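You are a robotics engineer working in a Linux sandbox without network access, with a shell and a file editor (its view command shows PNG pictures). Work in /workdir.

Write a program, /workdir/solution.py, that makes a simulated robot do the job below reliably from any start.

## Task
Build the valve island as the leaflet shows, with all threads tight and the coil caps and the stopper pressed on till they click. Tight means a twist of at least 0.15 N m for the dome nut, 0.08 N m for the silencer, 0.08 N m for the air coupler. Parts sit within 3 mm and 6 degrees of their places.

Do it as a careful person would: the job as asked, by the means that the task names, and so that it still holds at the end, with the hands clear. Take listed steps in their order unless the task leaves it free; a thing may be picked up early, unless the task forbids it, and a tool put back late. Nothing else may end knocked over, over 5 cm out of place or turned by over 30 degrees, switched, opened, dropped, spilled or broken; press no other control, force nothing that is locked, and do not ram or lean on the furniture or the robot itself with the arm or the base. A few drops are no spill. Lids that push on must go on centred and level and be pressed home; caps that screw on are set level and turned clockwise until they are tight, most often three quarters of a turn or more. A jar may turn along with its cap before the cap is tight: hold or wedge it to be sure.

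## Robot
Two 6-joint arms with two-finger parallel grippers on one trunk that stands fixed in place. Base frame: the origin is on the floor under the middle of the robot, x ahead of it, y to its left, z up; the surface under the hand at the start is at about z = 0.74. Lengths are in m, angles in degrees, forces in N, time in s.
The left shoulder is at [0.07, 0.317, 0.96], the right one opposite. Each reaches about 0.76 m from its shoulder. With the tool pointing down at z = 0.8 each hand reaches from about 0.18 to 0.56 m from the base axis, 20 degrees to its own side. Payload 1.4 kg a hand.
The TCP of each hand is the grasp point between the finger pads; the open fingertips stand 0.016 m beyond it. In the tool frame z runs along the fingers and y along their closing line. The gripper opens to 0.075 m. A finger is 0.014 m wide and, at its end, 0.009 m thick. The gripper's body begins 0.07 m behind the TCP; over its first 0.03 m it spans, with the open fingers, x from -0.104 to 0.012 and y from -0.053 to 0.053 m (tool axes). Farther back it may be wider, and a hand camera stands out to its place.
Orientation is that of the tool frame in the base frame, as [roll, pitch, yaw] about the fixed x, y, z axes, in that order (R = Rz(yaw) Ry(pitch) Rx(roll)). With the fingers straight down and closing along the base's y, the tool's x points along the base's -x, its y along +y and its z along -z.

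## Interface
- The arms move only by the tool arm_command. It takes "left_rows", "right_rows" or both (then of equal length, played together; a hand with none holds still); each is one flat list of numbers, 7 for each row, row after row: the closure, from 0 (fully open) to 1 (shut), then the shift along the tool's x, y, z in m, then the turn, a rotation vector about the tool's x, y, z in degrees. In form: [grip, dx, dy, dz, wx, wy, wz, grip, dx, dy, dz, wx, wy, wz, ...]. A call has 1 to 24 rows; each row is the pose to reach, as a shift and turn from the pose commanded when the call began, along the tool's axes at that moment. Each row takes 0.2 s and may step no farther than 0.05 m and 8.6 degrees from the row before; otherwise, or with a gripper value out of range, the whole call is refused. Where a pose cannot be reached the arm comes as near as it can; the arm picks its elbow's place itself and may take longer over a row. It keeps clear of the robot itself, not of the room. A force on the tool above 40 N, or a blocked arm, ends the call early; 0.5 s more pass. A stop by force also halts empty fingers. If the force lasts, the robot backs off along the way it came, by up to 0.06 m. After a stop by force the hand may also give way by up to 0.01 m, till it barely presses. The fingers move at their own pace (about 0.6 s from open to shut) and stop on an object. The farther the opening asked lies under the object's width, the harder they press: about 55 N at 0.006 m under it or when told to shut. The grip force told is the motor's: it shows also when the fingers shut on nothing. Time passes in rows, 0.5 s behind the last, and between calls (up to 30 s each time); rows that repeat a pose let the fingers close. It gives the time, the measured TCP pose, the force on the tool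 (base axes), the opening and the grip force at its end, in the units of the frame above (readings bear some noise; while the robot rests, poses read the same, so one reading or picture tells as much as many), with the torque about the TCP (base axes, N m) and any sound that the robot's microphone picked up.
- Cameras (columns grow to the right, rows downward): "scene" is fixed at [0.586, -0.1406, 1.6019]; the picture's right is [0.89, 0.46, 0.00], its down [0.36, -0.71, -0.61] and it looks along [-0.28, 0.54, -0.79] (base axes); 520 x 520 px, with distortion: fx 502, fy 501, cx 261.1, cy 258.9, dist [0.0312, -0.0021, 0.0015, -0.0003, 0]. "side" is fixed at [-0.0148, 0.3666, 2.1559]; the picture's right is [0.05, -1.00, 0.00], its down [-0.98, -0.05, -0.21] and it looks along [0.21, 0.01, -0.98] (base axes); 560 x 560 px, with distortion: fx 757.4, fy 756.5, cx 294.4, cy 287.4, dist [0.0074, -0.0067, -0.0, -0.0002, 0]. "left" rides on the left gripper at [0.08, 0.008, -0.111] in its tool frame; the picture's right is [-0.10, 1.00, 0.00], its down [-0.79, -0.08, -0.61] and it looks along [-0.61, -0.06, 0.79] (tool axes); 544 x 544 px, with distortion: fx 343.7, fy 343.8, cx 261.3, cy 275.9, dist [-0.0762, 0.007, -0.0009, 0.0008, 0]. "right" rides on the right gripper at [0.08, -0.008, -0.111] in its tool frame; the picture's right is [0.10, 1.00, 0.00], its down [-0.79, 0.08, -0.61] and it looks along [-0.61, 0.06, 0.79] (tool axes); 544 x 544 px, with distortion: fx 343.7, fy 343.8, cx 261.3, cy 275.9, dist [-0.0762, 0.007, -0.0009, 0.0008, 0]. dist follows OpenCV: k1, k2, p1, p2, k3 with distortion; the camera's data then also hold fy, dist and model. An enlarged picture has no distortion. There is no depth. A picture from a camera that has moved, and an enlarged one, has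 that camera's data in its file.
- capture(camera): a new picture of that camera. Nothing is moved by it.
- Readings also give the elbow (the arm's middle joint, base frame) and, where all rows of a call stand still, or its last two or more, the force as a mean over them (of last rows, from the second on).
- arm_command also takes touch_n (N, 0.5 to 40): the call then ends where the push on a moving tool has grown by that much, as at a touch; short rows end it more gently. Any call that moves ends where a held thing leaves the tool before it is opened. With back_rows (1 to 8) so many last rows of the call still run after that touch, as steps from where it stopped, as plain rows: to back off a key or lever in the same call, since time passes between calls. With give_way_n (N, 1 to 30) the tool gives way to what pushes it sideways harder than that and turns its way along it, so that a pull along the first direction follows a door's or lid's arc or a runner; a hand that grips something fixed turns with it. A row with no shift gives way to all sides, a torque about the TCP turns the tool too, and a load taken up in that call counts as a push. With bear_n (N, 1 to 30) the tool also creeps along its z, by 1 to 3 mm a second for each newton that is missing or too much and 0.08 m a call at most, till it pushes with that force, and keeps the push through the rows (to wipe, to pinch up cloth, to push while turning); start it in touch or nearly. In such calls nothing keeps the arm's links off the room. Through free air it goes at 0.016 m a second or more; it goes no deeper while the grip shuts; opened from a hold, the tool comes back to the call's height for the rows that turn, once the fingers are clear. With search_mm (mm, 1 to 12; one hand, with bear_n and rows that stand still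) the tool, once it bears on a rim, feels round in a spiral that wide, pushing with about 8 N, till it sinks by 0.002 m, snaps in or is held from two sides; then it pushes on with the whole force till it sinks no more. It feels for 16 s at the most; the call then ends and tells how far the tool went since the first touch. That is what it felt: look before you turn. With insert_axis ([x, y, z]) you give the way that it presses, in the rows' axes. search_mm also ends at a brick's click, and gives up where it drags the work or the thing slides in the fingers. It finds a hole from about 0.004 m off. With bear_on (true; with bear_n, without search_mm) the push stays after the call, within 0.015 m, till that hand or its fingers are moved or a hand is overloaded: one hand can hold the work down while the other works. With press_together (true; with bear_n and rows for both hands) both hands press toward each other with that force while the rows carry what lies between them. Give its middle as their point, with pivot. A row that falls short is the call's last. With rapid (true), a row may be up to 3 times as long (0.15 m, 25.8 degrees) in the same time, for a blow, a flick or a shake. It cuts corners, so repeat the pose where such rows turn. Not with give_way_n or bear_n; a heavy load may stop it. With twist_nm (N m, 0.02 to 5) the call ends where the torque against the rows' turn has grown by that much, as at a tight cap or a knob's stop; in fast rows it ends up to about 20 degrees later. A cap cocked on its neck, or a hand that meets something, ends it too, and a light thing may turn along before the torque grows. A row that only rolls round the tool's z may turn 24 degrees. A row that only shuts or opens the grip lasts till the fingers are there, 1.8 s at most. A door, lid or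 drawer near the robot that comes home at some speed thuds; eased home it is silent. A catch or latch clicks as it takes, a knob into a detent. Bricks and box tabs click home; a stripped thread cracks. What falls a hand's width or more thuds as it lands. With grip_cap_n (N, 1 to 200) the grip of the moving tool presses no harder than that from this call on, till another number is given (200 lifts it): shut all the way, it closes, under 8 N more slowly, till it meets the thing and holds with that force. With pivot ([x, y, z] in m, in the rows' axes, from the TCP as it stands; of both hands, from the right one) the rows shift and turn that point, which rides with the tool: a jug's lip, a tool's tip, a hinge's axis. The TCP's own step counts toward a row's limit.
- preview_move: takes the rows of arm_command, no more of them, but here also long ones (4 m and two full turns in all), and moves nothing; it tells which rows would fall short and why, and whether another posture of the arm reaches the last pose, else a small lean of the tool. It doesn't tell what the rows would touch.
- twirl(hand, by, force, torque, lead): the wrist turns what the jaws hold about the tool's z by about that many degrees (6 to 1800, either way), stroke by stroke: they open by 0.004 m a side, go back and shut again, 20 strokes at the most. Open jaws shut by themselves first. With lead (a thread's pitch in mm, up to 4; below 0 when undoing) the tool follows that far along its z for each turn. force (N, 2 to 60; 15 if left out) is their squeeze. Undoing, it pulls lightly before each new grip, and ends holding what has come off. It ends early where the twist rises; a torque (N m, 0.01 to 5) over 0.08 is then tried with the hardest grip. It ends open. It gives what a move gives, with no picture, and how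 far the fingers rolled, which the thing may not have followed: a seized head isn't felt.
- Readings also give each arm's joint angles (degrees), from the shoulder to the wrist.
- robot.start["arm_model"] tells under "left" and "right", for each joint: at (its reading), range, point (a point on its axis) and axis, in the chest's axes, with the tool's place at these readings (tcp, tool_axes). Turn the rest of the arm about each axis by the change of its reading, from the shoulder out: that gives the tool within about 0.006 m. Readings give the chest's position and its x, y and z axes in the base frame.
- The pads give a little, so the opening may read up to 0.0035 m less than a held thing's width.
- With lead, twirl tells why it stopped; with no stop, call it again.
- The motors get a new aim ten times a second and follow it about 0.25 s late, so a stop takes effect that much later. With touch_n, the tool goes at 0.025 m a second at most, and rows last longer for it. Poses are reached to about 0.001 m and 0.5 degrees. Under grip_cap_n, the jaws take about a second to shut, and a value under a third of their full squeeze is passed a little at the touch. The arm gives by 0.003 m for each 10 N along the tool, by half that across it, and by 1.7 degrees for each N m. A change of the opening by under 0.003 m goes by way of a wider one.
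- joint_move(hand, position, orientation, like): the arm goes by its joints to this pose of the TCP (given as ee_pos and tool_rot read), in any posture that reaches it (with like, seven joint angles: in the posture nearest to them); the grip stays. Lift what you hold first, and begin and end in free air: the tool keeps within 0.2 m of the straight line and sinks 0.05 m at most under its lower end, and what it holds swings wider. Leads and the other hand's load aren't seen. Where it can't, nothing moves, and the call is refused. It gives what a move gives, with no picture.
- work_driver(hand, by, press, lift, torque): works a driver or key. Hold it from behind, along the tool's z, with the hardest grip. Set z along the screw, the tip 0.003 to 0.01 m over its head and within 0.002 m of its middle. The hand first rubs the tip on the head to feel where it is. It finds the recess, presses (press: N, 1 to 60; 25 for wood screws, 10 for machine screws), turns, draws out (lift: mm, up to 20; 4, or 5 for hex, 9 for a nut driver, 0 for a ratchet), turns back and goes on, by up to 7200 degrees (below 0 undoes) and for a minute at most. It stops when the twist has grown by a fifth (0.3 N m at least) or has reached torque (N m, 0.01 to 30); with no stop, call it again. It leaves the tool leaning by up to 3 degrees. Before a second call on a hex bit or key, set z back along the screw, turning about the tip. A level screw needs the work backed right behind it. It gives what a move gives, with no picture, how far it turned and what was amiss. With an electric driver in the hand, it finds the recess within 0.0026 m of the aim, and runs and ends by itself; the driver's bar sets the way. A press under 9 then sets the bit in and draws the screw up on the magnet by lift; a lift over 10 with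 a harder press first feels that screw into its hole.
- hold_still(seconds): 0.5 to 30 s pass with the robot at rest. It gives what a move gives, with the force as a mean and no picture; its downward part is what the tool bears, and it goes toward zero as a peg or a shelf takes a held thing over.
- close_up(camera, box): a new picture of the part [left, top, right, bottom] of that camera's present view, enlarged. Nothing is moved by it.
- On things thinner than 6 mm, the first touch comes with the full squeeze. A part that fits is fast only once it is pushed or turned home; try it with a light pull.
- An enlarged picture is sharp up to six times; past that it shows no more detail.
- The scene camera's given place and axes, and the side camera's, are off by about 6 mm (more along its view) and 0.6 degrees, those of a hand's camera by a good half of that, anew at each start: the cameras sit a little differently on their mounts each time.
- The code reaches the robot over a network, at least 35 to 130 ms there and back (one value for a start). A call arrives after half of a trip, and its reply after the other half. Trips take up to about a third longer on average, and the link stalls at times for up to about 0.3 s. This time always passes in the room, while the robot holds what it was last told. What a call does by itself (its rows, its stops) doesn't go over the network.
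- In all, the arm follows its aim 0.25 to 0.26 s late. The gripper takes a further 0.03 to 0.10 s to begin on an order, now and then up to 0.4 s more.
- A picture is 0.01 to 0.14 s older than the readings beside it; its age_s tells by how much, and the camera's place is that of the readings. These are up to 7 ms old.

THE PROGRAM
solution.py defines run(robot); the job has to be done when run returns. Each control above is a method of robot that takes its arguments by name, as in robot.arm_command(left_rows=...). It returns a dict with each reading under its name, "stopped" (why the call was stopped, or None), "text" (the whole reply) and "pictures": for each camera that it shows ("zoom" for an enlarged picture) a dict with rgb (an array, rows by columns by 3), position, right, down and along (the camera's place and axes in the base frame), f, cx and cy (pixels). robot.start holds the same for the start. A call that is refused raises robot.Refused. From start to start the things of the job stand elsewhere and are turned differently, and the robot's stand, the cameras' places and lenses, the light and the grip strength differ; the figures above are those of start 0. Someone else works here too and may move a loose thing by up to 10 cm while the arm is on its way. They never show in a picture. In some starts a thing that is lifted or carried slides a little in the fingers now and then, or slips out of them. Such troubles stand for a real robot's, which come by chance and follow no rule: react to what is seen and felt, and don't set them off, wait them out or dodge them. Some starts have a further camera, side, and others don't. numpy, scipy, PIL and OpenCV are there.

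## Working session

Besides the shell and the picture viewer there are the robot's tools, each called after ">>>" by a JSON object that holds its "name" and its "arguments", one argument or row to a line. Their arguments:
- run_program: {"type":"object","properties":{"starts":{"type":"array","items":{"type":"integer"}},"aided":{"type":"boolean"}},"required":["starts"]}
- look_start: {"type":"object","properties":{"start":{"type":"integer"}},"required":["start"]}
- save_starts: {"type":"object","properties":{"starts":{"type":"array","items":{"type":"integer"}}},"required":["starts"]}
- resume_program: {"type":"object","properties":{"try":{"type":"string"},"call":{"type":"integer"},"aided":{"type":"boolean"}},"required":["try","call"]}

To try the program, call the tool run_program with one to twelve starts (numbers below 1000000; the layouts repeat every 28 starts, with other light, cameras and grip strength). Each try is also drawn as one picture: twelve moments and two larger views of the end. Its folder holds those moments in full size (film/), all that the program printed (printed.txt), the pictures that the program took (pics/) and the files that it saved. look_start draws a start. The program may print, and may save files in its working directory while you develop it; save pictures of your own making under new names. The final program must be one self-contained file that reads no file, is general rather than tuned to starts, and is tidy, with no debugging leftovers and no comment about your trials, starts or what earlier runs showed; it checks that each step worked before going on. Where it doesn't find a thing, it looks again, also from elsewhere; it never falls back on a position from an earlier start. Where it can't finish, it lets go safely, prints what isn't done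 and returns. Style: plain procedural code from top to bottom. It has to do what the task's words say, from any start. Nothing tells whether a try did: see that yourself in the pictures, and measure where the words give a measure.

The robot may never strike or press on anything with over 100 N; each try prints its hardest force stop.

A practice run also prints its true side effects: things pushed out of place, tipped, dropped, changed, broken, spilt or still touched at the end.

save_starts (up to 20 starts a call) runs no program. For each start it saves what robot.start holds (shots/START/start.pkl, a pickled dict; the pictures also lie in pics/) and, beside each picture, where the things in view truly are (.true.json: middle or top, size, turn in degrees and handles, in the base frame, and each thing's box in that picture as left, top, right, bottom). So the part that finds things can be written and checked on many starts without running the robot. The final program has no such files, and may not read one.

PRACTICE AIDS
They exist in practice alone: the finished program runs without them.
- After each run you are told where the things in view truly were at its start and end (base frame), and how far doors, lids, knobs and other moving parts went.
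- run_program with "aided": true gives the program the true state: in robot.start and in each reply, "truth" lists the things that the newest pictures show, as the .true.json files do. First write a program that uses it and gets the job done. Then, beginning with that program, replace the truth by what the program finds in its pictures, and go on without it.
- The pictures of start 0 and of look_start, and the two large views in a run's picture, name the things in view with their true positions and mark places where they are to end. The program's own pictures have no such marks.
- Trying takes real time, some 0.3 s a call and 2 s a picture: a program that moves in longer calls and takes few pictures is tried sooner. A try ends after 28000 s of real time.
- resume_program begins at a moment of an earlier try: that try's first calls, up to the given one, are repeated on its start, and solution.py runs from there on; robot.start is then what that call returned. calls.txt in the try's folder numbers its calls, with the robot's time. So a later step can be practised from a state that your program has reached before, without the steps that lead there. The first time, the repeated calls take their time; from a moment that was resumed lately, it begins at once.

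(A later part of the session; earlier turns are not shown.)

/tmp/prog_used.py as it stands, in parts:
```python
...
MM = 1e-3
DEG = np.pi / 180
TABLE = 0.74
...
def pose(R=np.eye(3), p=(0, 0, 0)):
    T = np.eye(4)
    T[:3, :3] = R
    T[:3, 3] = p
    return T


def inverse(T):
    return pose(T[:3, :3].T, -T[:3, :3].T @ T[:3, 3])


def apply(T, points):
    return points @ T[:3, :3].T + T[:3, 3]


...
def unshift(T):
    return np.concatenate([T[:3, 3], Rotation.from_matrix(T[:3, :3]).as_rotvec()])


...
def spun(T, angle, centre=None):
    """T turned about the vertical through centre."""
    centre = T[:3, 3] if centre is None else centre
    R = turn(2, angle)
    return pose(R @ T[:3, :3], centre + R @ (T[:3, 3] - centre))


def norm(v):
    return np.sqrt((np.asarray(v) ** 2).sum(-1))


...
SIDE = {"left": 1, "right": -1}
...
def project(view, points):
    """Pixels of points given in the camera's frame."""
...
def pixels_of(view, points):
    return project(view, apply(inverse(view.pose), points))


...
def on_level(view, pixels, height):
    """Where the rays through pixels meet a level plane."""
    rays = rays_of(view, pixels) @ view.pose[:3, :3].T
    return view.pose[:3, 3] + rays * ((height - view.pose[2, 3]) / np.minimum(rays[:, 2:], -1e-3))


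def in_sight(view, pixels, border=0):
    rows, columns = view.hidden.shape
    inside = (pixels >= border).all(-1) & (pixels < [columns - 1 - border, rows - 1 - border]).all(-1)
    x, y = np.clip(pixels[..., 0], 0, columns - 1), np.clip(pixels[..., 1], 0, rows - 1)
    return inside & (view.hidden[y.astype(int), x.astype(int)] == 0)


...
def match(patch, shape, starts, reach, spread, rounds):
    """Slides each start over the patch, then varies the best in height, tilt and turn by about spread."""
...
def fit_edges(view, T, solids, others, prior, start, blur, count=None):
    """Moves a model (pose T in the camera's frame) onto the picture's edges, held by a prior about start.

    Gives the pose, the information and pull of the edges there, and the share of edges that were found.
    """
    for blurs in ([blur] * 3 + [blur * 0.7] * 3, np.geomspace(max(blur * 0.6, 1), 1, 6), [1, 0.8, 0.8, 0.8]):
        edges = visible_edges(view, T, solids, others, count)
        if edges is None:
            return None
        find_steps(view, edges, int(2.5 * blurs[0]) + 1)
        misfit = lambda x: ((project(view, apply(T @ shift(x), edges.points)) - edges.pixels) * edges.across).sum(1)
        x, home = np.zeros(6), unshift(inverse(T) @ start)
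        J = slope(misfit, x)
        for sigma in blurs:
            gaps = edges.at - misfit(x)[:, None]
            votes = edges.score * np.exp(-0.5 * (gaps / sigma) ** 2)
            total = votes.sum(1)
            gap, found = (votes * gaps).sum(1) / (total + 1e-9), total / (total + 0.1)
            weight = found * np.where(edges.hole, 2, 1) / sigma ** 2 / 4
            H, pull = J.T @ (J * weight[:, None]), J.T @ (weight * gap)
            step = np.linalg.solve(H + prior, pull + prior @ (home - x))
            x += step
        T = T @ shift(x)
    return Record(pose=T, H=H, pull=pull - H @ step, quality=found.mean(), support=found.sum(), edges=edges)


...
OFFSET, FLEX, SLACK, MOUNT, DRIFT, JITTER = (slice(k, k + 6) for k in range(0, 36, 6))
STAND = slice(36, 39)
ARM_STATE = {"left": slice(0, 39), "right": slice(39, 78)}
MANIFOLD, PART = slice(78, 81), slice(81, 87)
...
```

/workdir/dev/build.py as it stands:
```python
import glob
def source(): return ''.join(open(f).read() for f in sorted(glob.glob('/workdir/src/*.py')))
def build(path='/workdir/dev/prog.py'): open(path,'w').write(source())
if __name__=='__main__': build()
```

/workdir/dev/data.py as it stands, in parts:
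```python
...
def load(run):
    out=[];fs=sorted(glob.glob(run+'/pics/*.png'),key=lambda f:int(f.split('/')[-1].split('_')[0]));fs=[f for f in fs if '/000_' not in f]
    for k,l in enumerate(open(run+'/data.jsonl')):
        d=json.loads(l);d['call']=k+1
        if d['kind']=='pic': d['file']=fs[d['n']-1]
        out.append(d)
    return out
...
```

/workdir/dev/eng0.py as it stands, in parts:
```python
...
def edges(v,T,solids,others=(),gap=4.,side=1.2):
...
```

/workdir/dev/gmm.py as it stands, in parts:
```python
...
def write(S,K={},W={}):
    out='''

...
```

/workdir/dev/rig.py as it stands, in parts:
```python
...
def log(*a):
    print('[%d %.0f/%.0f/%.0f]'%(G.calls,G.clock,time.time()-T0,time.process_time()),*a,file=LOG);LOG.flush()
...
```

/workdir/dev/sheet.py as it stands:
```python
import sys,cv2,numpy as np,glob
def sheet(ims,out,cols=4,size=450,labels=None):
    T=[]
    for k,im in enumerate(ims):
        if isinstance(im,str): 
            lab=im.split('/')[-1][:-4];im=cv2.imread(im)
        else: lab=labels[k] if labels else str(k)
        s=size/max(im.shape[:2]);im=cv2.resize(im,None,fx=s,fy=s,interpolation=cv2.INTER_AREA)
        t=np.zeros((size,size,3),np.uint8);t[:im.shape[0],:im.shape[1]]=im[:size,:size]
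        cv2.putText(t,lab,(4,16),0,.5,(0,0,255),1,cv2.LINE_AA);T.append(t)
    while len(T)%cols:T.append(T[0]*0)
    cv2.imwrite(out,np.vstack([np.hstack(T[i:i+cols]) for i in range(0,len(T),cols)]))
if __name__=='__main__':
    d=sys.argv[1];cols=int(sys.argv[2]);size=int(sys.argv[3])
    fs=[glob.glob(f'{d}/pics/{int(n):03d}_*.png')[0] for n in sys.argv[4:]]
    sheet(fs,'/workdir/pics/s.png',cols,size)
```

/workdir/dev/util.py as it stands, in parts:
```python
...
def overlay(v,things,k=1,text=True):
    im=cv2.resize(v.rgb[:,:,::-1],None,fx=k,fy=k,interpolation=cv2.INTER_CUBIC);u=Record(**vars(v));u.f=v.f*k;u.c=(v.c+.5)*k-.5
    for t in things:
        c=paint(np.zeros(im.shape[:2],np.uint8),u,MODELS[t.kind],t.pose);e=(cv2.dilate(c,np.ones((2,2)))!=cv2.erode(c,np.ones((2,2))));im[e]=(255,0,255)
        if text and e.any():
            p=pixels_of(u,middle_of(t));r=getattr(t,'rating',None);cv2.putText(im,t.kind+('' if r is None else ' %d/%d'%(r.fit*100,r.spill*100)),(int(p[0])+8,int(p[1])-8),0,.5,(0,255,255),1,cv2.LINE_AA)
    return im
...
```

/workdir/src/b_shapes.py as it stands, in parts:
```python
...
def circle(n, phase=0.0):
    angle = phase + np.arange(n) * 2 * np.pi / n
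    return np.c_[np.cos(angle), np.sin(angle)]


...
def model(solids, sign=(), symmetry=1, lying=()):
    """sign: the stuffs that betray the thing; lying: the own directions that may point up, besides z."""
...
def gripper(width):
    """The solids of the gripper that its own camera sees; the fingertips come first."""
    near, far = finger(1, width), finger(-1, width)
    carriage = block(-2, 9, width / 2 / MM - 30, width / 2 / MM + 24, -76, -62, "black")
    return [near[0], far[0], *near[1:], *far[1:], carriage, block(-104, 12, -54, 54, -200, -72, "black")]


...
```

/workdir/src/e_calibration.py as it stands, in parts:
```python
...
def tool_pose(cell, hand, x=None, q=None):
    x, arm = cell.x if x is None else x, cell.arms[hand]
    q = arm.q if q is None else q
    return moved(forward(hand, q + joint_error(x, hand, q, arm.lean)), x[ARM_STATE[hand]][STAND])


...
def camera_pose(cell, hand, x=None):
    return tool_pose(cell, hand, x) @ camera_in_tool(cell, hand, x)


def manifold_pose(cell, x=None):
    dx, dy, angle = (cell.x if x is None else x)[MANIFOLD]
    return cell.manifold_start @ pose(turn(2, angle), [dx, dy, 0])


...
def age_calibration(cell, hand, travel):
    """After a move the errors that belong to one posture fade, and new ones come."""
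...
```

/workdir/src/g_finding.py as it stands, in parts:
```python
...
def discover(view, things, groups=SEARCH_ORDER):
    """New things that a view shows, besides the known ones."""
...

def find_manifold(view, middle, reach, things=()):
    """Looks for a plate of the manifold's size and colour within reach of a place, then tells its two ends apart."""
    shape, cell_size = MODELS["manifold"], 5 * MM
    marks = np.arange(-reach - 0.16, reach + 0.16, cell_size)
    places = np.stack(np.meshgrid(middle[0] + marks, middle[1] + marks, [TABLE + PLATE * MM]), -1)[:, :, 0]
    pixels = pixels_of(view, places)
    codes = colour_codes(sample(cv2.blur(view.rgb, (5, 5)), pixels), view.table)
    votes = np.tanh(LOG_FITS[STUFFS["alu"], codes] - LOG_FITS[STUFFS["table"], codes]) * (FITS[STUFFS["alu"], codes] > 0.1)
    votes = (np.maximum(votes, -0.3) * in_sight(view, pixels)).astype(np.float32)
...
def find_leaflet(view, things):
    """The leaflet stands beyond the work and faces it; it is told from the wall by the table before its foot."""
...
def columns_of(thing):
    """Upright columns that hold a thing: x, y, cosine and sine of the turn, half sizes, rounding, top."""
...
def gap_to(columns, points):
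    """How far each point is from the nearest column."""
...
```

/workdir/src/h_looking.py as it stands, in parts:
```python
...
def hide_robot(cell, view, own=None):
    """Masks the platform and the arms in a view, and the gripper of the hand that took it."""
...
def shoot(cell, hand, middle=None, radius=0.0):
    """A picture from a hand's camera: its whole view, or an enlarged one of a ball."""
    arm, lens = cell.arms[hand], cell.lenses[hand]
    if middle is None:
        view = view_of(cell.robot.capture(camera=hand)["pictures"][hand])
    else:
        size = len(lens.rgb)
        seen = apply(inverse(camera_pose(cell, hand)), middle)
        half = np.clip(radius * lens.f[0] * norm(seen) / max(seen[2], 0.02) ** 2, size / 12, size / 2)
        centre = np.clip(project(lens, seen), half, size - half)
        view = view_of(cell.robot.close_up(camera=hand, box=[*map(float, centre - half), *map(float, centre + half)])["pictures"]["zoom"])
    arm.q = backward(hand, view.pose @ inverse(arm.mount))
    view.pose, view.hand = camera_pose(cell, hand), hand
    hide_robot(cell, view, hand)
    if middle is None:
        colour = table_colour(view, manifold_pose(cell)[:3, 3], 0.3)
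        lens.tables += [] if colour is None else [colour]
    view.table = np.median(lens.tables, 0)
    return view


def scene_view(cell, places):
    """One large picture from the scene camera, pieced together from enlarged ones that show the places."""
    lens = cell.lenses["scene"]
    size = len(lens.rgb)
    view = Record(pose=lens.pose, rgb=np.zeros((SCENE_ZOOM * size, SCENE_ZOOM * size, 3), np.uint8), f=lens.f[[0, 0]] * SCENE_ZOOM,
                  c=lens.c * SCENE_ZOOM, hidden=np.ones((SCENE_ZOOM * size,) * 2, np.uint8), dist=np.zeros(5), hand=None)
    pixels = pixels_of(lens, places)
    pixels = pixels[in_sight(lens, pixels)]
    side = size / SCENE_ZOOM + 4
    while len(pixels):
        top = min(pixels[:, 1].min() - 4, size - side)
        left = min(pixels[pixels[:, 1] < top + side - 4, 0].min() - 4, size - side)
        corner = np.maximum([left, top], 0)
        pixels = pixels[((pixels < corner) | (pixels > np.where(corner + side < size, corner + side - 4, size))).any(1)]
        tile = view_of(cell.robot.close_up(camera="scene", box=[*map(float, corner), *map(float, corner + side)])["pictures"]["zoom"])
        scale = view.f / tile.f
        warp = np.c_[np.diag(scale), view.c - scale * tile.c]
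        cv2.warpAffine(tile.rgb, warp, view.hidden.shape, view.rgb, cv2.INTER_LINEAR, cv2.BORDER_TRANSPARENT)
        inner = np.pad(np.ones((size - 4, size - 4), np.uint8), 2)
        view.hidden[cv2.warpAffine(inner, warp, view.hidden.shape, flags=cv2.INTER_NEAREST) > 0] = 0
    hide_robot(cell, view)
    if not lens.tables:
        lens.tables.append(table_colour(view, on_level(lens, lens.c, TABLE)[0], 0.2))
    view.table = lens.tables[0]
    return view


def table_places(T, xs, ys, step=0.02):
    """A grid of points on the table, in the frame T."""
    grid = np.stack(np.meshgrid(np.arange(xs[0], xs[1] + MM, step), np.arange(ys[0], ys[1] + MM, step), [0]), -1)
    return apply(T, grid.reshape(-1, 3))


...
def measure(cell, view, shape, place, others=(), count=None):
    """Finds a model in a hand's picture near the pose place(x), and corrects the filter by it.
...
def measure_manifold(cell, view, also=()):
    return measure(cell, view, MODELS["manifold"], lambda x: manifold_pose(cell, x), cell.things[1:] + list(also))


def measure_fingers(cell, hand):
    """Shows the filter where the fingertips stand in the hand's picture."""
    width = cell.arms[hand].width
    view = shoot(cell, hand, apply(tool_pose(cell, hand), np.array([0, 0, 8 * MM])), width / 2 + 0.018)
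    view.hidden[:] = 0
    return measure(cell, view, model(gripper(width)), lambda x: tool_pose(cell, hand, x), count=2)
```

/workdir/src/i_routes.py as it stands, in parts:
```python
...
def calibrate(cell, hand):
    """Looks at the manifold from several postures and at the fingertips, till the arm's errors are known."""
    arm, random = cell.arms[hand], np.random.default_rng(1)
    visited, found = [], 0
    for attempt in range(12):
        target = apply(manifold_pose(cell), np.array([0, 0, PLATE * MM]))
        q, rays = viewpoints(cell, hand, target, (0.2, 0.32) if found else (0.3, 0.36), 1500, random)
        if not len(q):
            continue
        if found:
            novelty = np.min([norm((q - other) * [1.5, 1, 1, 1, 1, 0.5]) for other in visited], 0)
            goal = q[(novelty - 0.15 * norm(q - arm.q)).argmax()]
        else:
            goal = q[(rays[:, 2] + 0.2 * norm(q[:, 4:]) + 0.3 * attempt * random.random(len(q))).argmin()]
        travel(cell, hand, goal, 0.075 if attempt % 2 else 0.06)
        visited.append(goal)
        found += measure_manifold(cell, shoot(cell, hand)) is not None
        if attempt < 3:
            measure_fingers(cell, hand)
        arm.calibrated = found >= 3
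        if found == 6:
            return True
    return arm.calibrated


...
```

```bash
cd /workdir; cut -c1-230 runs/010_start9/log.txt; cat > dev/sh.py <<'E'
import sys,glob;sys.path.insert(0,'/workdir/dev')
from sheet import sheet
d=sys.argv[1];cols=int(sys.argv[2]);size=int(sys.argv[3]);ns=[]
for a in sys.argv[4:]:
    ns+=list(range(int(a.split('-')[0]),int(a.split('-')[-1])+1))
sheet([f for n in ns for f in glob.glob(f'/workdir/runs/{d}/m/{n:03d}_*.jpg')],'/workdir/pics/s.png',cols,size)
E
python dev/sh.py 010_start9 3 544 1-9
```

```text
[1 3/2/1]   drive left 13  err [0.06 1.09 0.79] dq [ 0.  -0.3  0.1 -0.4  0.   0.2] F [-1.5  1.7  0.8] w 75.3 z 269.1
[2 6/3/1]   drive right 13  err [ 0.14  0.89 -0.56] dq [ 0.  -0.3  0.4 -0.2  0.1  0.3] F [-0.1 -0.8  1.4] w 75.0 z 267.8
[16 6/14/1] table [146. 155. 153.]
[16 6/14/1] namespace(kind='manifold', pose=array([[ 0.02,  1.  ,  0.  ,  0.47],
       [-1.  ,  0.02,  0.  ,  0.08],
       [ 0.  ,  0.  ,  1.  ,  0.74],
       [ 0.  ,  0.  ,  0.  ,  1.  ]]), seat=array([[1., 0., 0., 0.],
       [0., 1., 0., 0.],
       [0., 0., 1., 0.],
       [0., 0., 0., 1.]]), rating=namespace(seen=np.float64(1.0), fit=np.float32(0.70972794), spill=np.float64(0.0), worth=np.float64(4102.9841384887695)))
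[16 6/14/1] {'name': 'valve manifold', 'centre': [0.468, 0.072, 0.776], 'size': [0.27, 0.084, 0.072], 'yaw': -89.0, 'tilt': 0, 'foot_top_z': [0.74, 0.812]}
[17 14/18/2]   drive left 21  err [-6.96 -2.65 -3.5 ] dq [-0.35 -0.18  1.19  0.04 -0.94  0.81] F [-2.3  1.6 -1.3] w 59.7 z 215.5
[18 14/20/3]   measure 1 manifold FAIL q 0.00 sup 0 strain 0.0 moved [0. 0. 0.] [0. 0. 0.]
[19 14/21/3]   measure 2 fingers FAIL q 0.23 sup 50 strain -1.0 moved [0. 0. 0.] [0. 0. 0.]
[20 15/22/3]   drive left 3  err [ 1.24  3.22 -0.33] dq [ 0.29 -0.24  0.52 -0.3   0.24 -0.79] F [-0.3  0.3  0.1] w 75.0 z 191.4
[21 15/24/3]   measure 3 manifold FAIL q 0.00 sup 0 strain 0.0 moved [0. 0. 0.] [0. 0. 0.]
[22 15/25/3]   measure 4 fingers FAIL q 0.25 sup 45 strain -1.0 moved [0. 0. 0.] [0. 0. 0.]
[23 18/27/3]   drive left 8  err [2.24 1.04 2.07] dq [ 0.22  0.55 -1.41  0.89  0.05 -0.25] F [-2.8  0.3 -1.8] w 59.9 z 213.8
[24 18/28/3]   measure 5 manifold FAIL q 0.19 sup 57 strain -1.0 moved [0. 0. 0.] [0. 0. 0.]
[25 18/29/3]   measure 6 fingers FAIL q 0.24 sup 51 strain -1.0 moved [0. 0. 0.] [0. 0. 0.]
[26 21/31/4]   drive left 8  err [-0.4  -1.31 -1.53] dq [-0.1   0.16  0.06 -0.17 -0.1   0.39] F [-2.7  1.4 -1.1] w 75.0 z 198.9
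[27 21/33/4]   measure 7 manifold FAIL q 0.00 sup 0 strain 0.0 moved [0. 0. 0.] [0. 0. 0.]
[28 23/34/4]   drive left 3  err [-1.2  -2.29 -3.6 ] dq [-0.21  0.51  0.03 -0.17 -0.32  0.25] F [ 1.6 -0.8  0.9] w 59.9 z 203.2
[29 23/35/4]   measure 8 manifold FAIL q 0.00 sup 0 strain 0.0 moved [0. 0. 0.] [0. 0. 0.]
[30 25/36/4]   drive left 5  err [-0.29  3.41 -2.22] dq [ 0.41 -0.47  1.23 -0.83  0.05 -0.15] F [2.3 0.2 1.3] w 75.0 z 202.4
[31 25/38/4]   measure 9 manifold FAIL q 0.11 sup 44 strain -1.0 moved [0. 0. 0.] [0. 0. 0.]
[32 26/39/4]   drive left 4  err [-0.48 -0.38  0.82] dq [-0.1   0.26 -0.57  0.61  0.09  0.22] F [ 2.1 -0.9  0.4] w 60.0 z 219.1
[33 26/41/5]   measure 10 manifold FAIL q 0.00 sup 0 strain 0.0 moved [0. 0. 0.] [0. 0. 0.]
[34 28/42/5]   drive left 4  err [ 1.12 -2.61  1.83] dq [-0.32  0.52 -1.22  0.58  0.21  0.18] F [-2.3  1.  -1. ] w 74.9 z 235.9
[35 28/43/5]   measure 11 manifold FAIL q 0.00 sup 0 strain 0.0 moved [0. 0. 0.] [0. 0. 0.]
[36 31/45/5]   drive left 4  err [-1.51 -0.2  -9.8 ] dq [-0.09  0.01  2.27 -1.87 -0.14 -0.23] F [ 2.2 -0.3  0.6] w 59.8 z 207.9
[37 31/46/5]   measure 12 manifold FAIL q 0.22 sup 72 strain -1.0 moved [0. 0. 0.] [0. 0. 0.]
[38 33/48/5]   drive left 5  err [-1.48  0.58  2.55] dq [-0.03 -0.52  0.3   0.14 -0.17 -0.15] F [-2.7  2.4 -1.5] w 75.1 z 191.5
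[39 33/50/5]   measure 13 manifold FAIL q 0.00 sup 0 strain 0.0 moved [0. 0. 0.] [0. 0. 0.]
[40 36/51/6]   drive left 8  err [ 0.55  1.61 -3.7 ] dq [ 0.24  0.45  0.14 -0.05 -0.13 -0.14] F [ 2.5 -1.7  0. ] w 60.0 z 188.5
[41 36/53/6]   measure 14 manifold FAIL q 0.00 sup 0 strain 0.0 moved [0. 0. 0.] [0. 0. 0.]
[42 39/55/6]   drive left 11  err [-1.12  3.56  0.32] dq [ 0.38 -0.52  0.58 -0.08  0.3  -0.25] F [ 2.2 -0.1  1.1] w 75.1 z 212.3
[43 39/56/6]   measure 15 manifold FAIL q 0.05 sup 8 strain -1.0 moved [0. 0. 0.] [0. 0. 0.]
[43 39/56/6] calibrate left False
[43 39/56/6] off [0. 0. 0. 0. 0. 0.] flex [0. 0. 0. 0. 0. 0.] mount [0. 0. 0.] [0. 0. 0.] M [0. 0. 0.] [[79.0, 147.5, 100.5], [71.5, 142.0, 93.5], [86.0, 154.0, 108.0], [166.0, 168.0, 164.0], [75.5, 142.5, 97.5], [162.0, 163.0, 15
[44 44/58/6]   drive left 16  err [-0.01 -0.77  1.6 ] dq [ 0.  -0.4  0.   0.1  0.  -0.1] F [0.1 0.4 1.6] w 75.1 z 269.9
[46 50/62/6]   drive right 25  err [-0.54  3.08  0.47] dq [ 0.17  1.36 -2.48  1.57  0.38 -0.27] F [-2.5 -2.  -0.3] w 59.8 z 218.3
[47 50/63/6]   measure 16 manifold FAIL q 0.05 sup 6 strain -1.0 moved [0. 0. 0.] [0. 0. 0.]
[48 50/64/6]   measure 17 fingers FAIL q 0.28 sup 61 strain -1.0 moved [0. 0. 0.] [0. 0. 0.]
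[49 51/65/7]   drive right 2  err [-0.34 -2.47 -1.54] dq [-0.07 -0.34  0.91 -0.26 -0.37  0.02] F [-1.8 -1.7 -1.1] w 75.2 z 212.6
[50 51/66/7]   measure 18 manifold FAIL q 0.00 sup 0 strain 0.0 moved [0. 0. 0.] [0. 0. 0.]
[51 51/68/7]   measure 19 fingers OK q 0.38 sup 69 strain 2.3 moved [-3.63  0.26  0.89] [ 0.17 -0.03  0.13]
[52 54/69/7]   drive right 10  err [ 2.32 -1.02  4.03] dq [-0.28 -1.31  1.5  -1.39  0.02  0.3 ] F [-0.6 -1.3 -0.2] w 60.0 z 219.3
[53 54/71/7]   measure 20 manifold OK q 0.50 sup 216 strain 6.2 moved [40.22 -4.21  0.8 ] [-1.19  0.02 -1.97]
[54 54/72/7]   measure 21 fingers OK q 0.38 sup 83 strain 0.6 moved [-0.08 -0.01 -0.05] [0.02 0.11 0.05]
[55 57/74/7]   drive right 5  err [-0.42 -5.85 -0.79] dq [-0.52 -0.35  0.52  0.24 -0.24 -0.04] F [ 1.6  1.8 -0.7] w 74.8 z 158.1
[56 57/75/7]   measure 22 manifold OK q 0.44 sup 242 strain 5.8 moved [3.05 5.23 5.25] [1.01 0.86 0.23]
[58 63/79/8]   drive right 25  err [-0.72  2.25  2.12] dq [ 0.33 -0.42  0.31 -0.51 -0.04 -0.35] F [0.  0.7 0.9] w 60.0 z 137.0
[59 63/80/8]   measure 23 manifold OK q 0.43 sup 268 strain 2.7 moved [ 3.43  1.29 -1.35] [ 0.48 -0.29 -0.27]
[60 66/81/8]   drive right 8  err [-3.25 -1.4  -4.25] dq [ 0.22  0.02  0.82 -0.2   0.   -0.09] F [-0.6 -1.6 -0.9] w 75.2 z 157.2
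[61 66/82/8]   measure 24 manifold OK q 0.39 sup 280 strain 3.1 moved [-1.23 -0.81 -0.93] [0.26 0.53 0.09]
[62 68/84/8]   drive right 6  err [ 1.88 -2.88  1.45] dq [-0.46 -0.42  0.52 -0.41  0.23  0.39] F [-2.7 -1.4  0. ] w 60.0 z 105.6
[63 68/85/8]   measure 25 manifold OK q 0.52 sup 296 strain 4.0 moved [-1.44 -2.21 -1.4 ] [-0.15  0.    0.18]
[64 72/87/8]   drive right 15  err [ 1.3  -0.96 -2.32] dq [-0.16  0.45 -0.24  0.01 -0.06  0.09] F [ 2.1  1.3 -0.4] w 75.1 z 104.6
[65 72/89/8]   measure 26 manifold OK q 0.38 sup 305 strain 2.3 moved [ 0.85  1.72 -0.42] [ 0.25  0.08 -0.08]
[65 72/89/8] calibrate right True
[65 72/89/8] off [ 2.81  0.68 -0.75  0.81 -0.41  2.48] flex [ 0.   -0.02 -0.01  0.45 -0.19  0.  ] mount [-0.59 -2.46 -2.91] [-0.02  0.29 -0.09] M [ 23.54 -16.96   3.5 ] [[72.0, 131.0, 94.0], [139.0, 143.0, 142.0], [142.0, 146.0, 1
[65 72/89/8] end
```

View /workdir/pics/s.png

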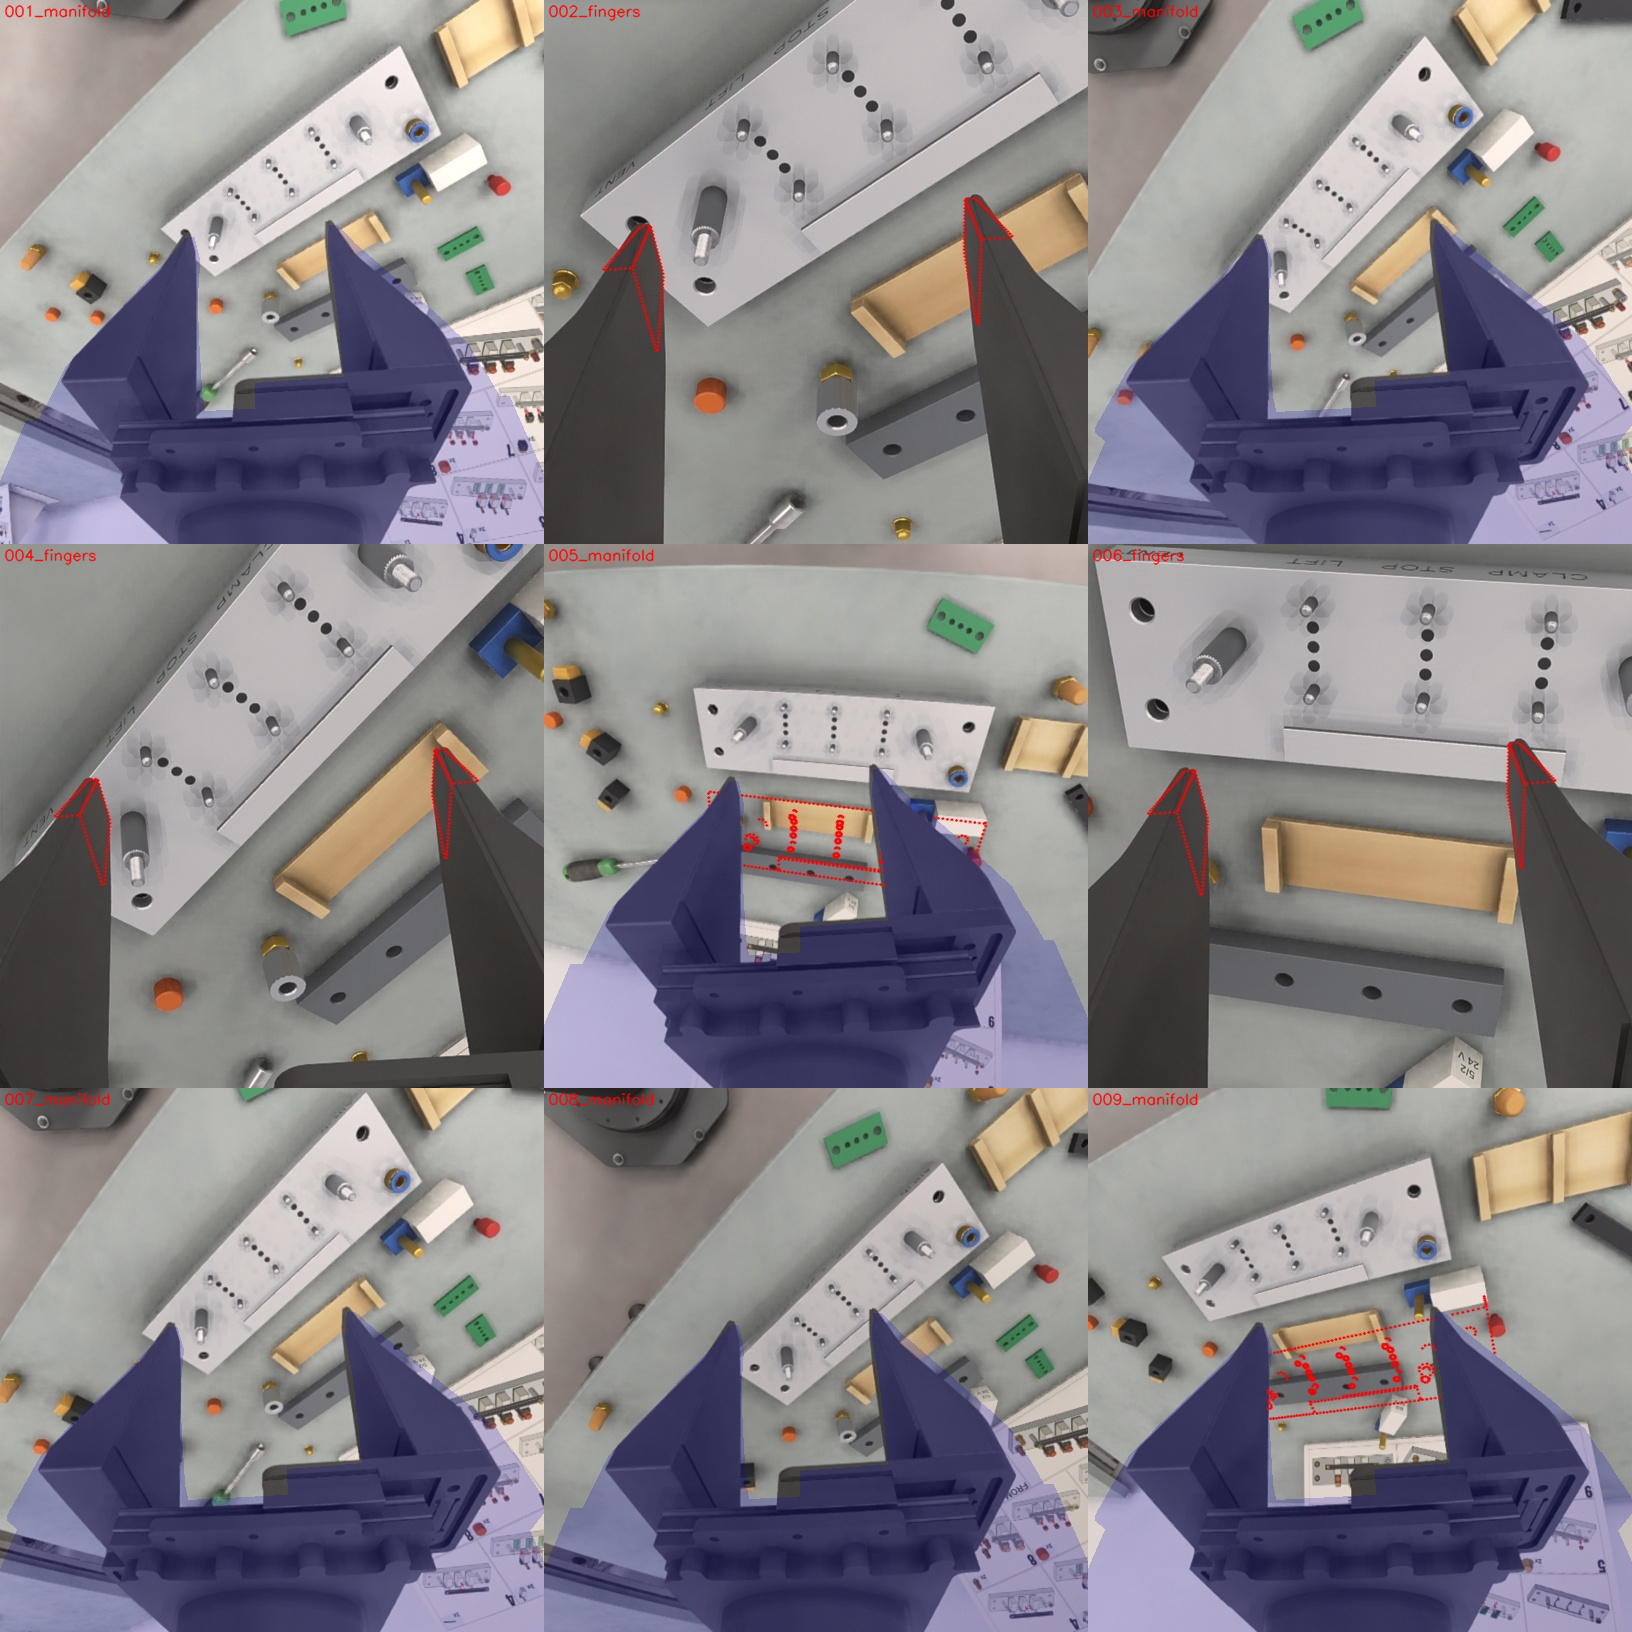

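```bash
cd /workdir; cat > dev/ed.py <<'E'
import glob,re
def sub(old,new,count=1):
    hits=[f for f in sorted(glob.glob('/workdir/src/*.py')) if old in open(f).read()]
    assert len(hits)==1,(len(hits),old[:80])
    s=open(hits[0]).read();assert count==0 or s.count(old)==count,(s.count(old),old[:80]);open(hits[0],'w').write(s.replace(old,new))
def put(code,after=None):
    """replace a top-level function (or add it after another one)"""
    code=code.strip('\n')+'\n';name=re.match(r'def (\w+)',code).group(1)
    for f in sorted(glob.glob('/workdir/src/*.py')):
        s=open(f).read();m=re.search(r'^def %s\(.*?(?=\n\n\n\S|\Z)'%(after or name),s,re.S|re.M)
        if m:
            old=m.group(0);tail='\n' if old.endswith('\n') else ''
            new=(old.rstrip('\n')+'\n\n\n' if after else '')+code.rstrip('\n')+tail
            open(f,'w').write(s[:m.start()]+new+s[m.end():]);return
    raise Exception('no '+name)
def drop(name):
    for f in sorted(glob.glob('/workdir/src/*.py')):
        s=open(f).read();m=re.search(r'\n\n^def %s\(.*?(?:\n(?=\n\n\S)|\Z)'%name,s,re.S|re.M)
        if m:open(f,'w').write(s[:m.start()]+s[m.end():]);return
    raise Exception('no '+name)
E
cat >> dev/util.py <<'E'
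sys.modules['prog']=prog
def unpack(u):
    v=Record(**vars(u));v.rgb=cv2.imdecode(u.rgb,1);v.hidden=cv2.imdecode(u.hidden,0);return v
def mload(run,n):
    d=pickle.load(open(f'/workdir/runs/{run}/m/{n:03d}.pkl','rb'));d['view']=unpack(d['view']);return Record(**d)
def fit_image(v,fit,k=1):
    im=cv2.resize(v.rgb[:,:,::-1],None,fx=k,fy=k,interpolation=cv2.INTER_CUBIC)
    if fit is not None:
        for p in project(v,apply(fit.pose,fit.edges.points)):cv2.circle(im,tuple(int(round(((x+.5)*k-.5)*16)) for x in p),11,(255,0,255),-1,cv2.LINE_AA,4)
    return im
E
cat > /tmp/e.py <<'E'
import sys;sys.path.insert(0,'/workdir/dev')
from ed import *
put('''
def table_colour(view, places):
    """The commonest of the brighter colours at some places on the table."""
    pixels = pixels_of(view, places)
    pixels = pixels[in_sight(view, pixels)].astype(int)
    if len(pixels) < 150:
        return None
    colours = cv2.blur(view.rgb, (3, 3))[pixels[:, 1], pixels[:, 0]].astype(float) + 1
    logs = np.log(colours)
    features = np.c_[logs.mean(1) / 0.2, np.diff(logs) / 0.02]
    near = norm(features[:, None] - features[::7]) < 1
    bright = logs[::7].mean(1) > np.percentile(logs.mean(1), 90) - 0.6
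    return np.median(colours[near[:, (near.sum(0) * bright).argmax()]], 0)
''')
sub('''        colour = table_colour(view, manifold_pose(cell)[:3, 3], 0.3)''','''        places = table_places(cell.bench, (-0.4, 0.4), (-0.09, 0.25), 0.01)
        colour = table_colour(view, places[gap_to(columns_of(cell.things[0]), places) > 0.02])''')
sub('''table_colour(view, on_level(lens, lens.c, TABLE)[0], 0.2))''','''table_colour(view, table_places(pose(p=on_level(lens, lens.c, TABLE)[0]), (-0.2, 0.2), (-0.2, 0.2), 0.007)))''')
sub('''    while len(pixels):
        top = min(pixels[:, 1].min() - 4, size - side)
        left = min(pixels[pixels[:, 1] < top + side - 4, 0].min() - 4, size - side)
        corner = np.maximum([left, top], 0)
        pixels = pixels[((pixels < corner) | (pixels > np.where(corner + side < size, corner + side - 4, size))).any(1)]
        tile =''','''    bands = np.linspace(pixels[:, 1].min(), max(pixels[:, 1].max() - side, pixels[:, 1].min()), int(np.ptp(pixels[:, 1]) / (side - 4)) + 1)
    spans = [pixels[(pixels[:, 1] >= top) & (pixels[:, 1] <= top + side), 0] for top in bands]
    corners = [np.minimum([left, top], size - side) for top, span in zip(bands, spans) if len(span)
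               for left in np.linspace(span.min(), max(span.max() - side, span.min()), int(np.ptp(span) / (side - 4)) + 1)]
    for corner in corners:
        tile =''')
sub('width / 2 / MM - 30, width','width / 2 / MM - 46, width')
sub('''        found += measure_manifold(cell, shoot(cell, hand)) is not None
        if attempt < 3:
            measure_fingers(cell, hand)
''','''        if attempt < 3:
            measure_fingers(cell, hand)
        found += measure_manifold(cell, shoot(cell, hand)) is not None
''')
sub('''    view.table = np.median(lens.tables, 0)''','''    view.table = np.median(lens.tables or cell.lenses["scene"].tables, 0)''')
sub('quality=found.mean()','quality=np.average(found, weights=0.05 + (edges.hole | ~edges.same))')
put('''
def bench_of(work):
    """The manifold's frame, turned so that y points away from the robot."""
    return work if work[0, 1] > 0 else spun(work, np.pi)
''',after='find_manifold')
E
python /tmp/e.py
cat > dev/t.py <<'E'
from util import *
ims=[];run='010_start9'
cell=mload(run,1).cell;cell.bench=bench_of(cell.things[0].pose)
for l in cell.lenses.values():l.tables=[]
for n in [2,1,4,3,6,5,7,8,9,10,11,17,16,19,18,21,20,22,23,24,25,26]:
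    d=mload(run,n);v=d.view;h=v.hand;age_calibration(cell,h,norm(cell.arms[h].q-d.cell.arms[h].q));cell.arms[h]=d.cell.arms[h];v.pose=camera_pose(cell,h);t0=time.time();x0=cell.x.copy()
    if d.name=='manifold':
        v.hidden[:]=0;hide_robot(cell,v,h);places = table_places(cell.bench, (-0.4, 0.4), (-0.09, 0.25), 0.01)
        c=table_colour(v, places[gap_to(columns_of(cell.things[0]), places) > 0.02]);cell.lenses[h].tables.append(c);v.table=np.median(cell.lenses[h].tables,0)
        b=inverse(camera_pose(cell,h))@manifold_pose(cell);f=measure_manifold(cell,v);e=unshift(inverse(b)@inverse(camera_pose(cell,h))@manifold_pose(cell));ims.append(fit_image(v,f))
    else:
        v.table=np.array([150,155,150.]);f=measure(cell, v, model(gripper(cell.arms[h].width)), lambda x: tool_pose(cell, h, x), count=2);e=(cell.x-x0)[ARM_STATE[h]][MOUNT];c=0
    print(n,d.name,f and round(f.quality,2),e[:3]/MM,e[3:]/DEG,c,round(time.time()-t0,2))
for h in SIDE:x=cell.x[ARM_STATE[h]];print('off',x[OFFSET]/DEG,'flex',x[FLEX]/DEG,'mount',x[MOUNT][:3]/MM,x[MOUNT][3:]/DEG,'M',cell.x[MANIFOLD]/[MM,MM,DEG],x[STAND]/MM)
sheet(ims[:2]+ims[-4:],'pics/s.png',3,544)
E
rm -f pics/s.png;OMP_NUM_THREADS=1 python dev/t.py
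```

```text
2 fingers 0.46 [ 1.17  2.6  -4.57] [-0.25  0.11 -0.01] 0 0.08
1 manifold 0.79 [5.88 9.29 1.7 ] [ 1.82 -0.7   2.08] [180. 182. 177.] 0.21
4 fingers 0.47 [-0.13 -0.02 -0.46] [-0.06  0.04  0.05] 0 0.06
3 manifold 0.78 [3.78 0.12 1.55] [ 0.34 -0.34 -0.15] [174. 175. 171.] 0.08
6 fingers 0.47 [ 0.09 -0.22 -0.11] [-0.08 -0.03 -0.01] 0 0.06
5 manifold 0.79 [ 2.02 -2.15 -0.39] [-0.34 -0.06 -0.1 ] [167. 169. 165.] 0.09
7 manifold 0.79 [ 0.29 -0.19  0.02] [ 0.01  0.   -0.1 ] [166. 167. 163.] 0.09
8 manifold 0.76 [0.95 0.04 0.73] [ 0.03 -0.1  -0.05] [151. 152. 148.] 0.09
9 manifold 0.77 [ 0.68 -2.61 -2.23] [-0.28  0.24 -0.1 ] [163. 164. 160.] 0.1
10 manifold 0.79 [0.69 1.19 1.1 ] [ 0.17 -0.09 -0.01] [164. 166. 161.] 0.09
11 manifold 0.77 [-1.13 -0.87 -0.26] [-0.11  0.15 -0.05] [163. 164. 160.] 0.1
17 fingers 0.51 [-0.11 -2.59 -2.29] [ 0.    0.13 -0.08] 0 0.07
16 manifold 0.79 [-3.04  7.5   0.55] [-0.37  1.24 -2.72] [162. 167. 165.] 0.21
19 fingers 0.53 [-0.23 -0.23 -0.46] [-0.11  0.08  0.01] 0 0.08
18 manifold 0.76 [-2.1  -2.35 -0.44] [-0.16  0.15  0.1 ] [139. 144. 143.] 0.08
21 fingers 0.53 [-0.05 -0.25 -0.07] [-0.1   0.02 -0.02] 0 0.06
20 manifold 0.8 [-3.51 -0.95  0.33] [0.02 0.23 0.23] [134. 139. 138.] 0.08
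22 manifold 0.74 [-0.19 -5.32 -4.13] [-0.55 -0.03  0.15] [146. 151. 149.] 0.08
23 manifold 0.79 [-0.23 -0.21 -2.41] [-0.16 -0.45 -0.09] [139. 144. 143.] 0.08
24 manifold 0.7 [-1.08 -0.98  0.11] [0.08 0.03 0.19] [138. 143. 141.] 0.11
25 manifold 0.82 [-2.57 -2.75 -1.11] [-0.25  0.14  0.23] [134.5 138.  137.5] 0.1
26 manifold 0.66 [-0.36  0.47  0.75] [0.2  0.13 0.03] [138. 143. 142.] 0.09
off [ 0.7   0.26  0.59  1.49 -0.7  -1.68] flex [ 0.   -0.03 -0.01 -0.04 -0.33  0.  ] mount [ 1.16  2.71 -5.1 ] [-0.25  0.11  0.06] M [-0.88 -4.48  0.82] [0.08 0.07 0.84]
off [ 0.29 -0.58  0.29  0.55 -0.67  2.33] flex [0.   0.02 0.02 0.1  0.14 0.  ] mount [-0.57 -2.35 -2.7 ] [ 0.07  0.31 -0.15] M [-0.88 -4.48  0.82] [-0.01 -0.08  0.86]
```

View /workdir/pics/s.png

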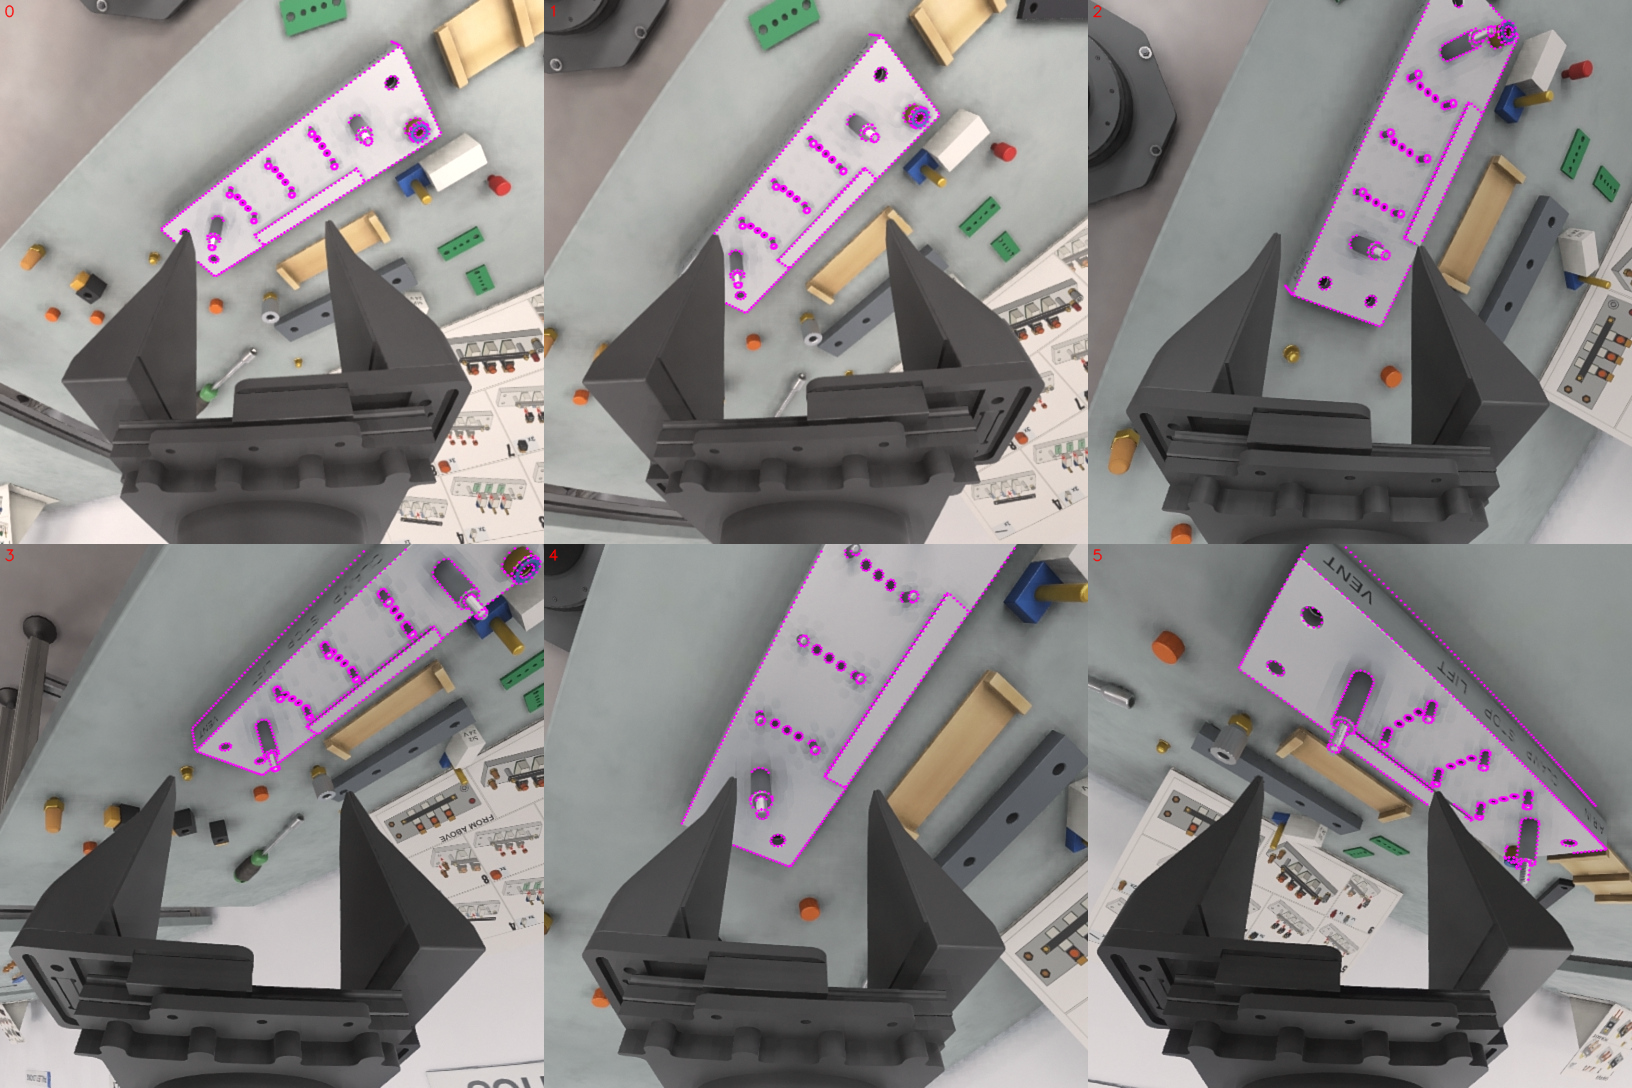

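```bash
cd /workdir; cat > dev/t.py <<'E'
from util import *
v=unpack(pickle.load(open('runs/010_start9/scene.pkl','rb')));t0=time.time()
m=find_manifold(v,np.array([.4,.1,TABLE]),.45);print(time.time()-t0);th=[m];th.append(find_leaflet(v,th));print(time.time()-t0)
th+=discover(v,th);print(time.time()-t0,[t.kind for t in th])
im=overlay(v,th);im[v.hidden>0]//=2;cv2.imwrite('pics/s.png',im)
E
rm -f pics/s.png;OMP_NUM_THREADS=1 python dev/t.py
```

```text
0.17785048484802246
1.2118234634399414
6.17699408531189 ['manifold', 'leaflet', 'long rest', 'wide rest', 'holder', 'valve', 'valve', 'valve', 'coil', 'gasket', 'gasket', 'coil', 'silencer', 'coil', 'cap', 'gasket', 'cap', 'silencer', 'cap', 'stopper', 'nut', 'gasket', 'nut', 'nut', 'bar', 'bar']
```

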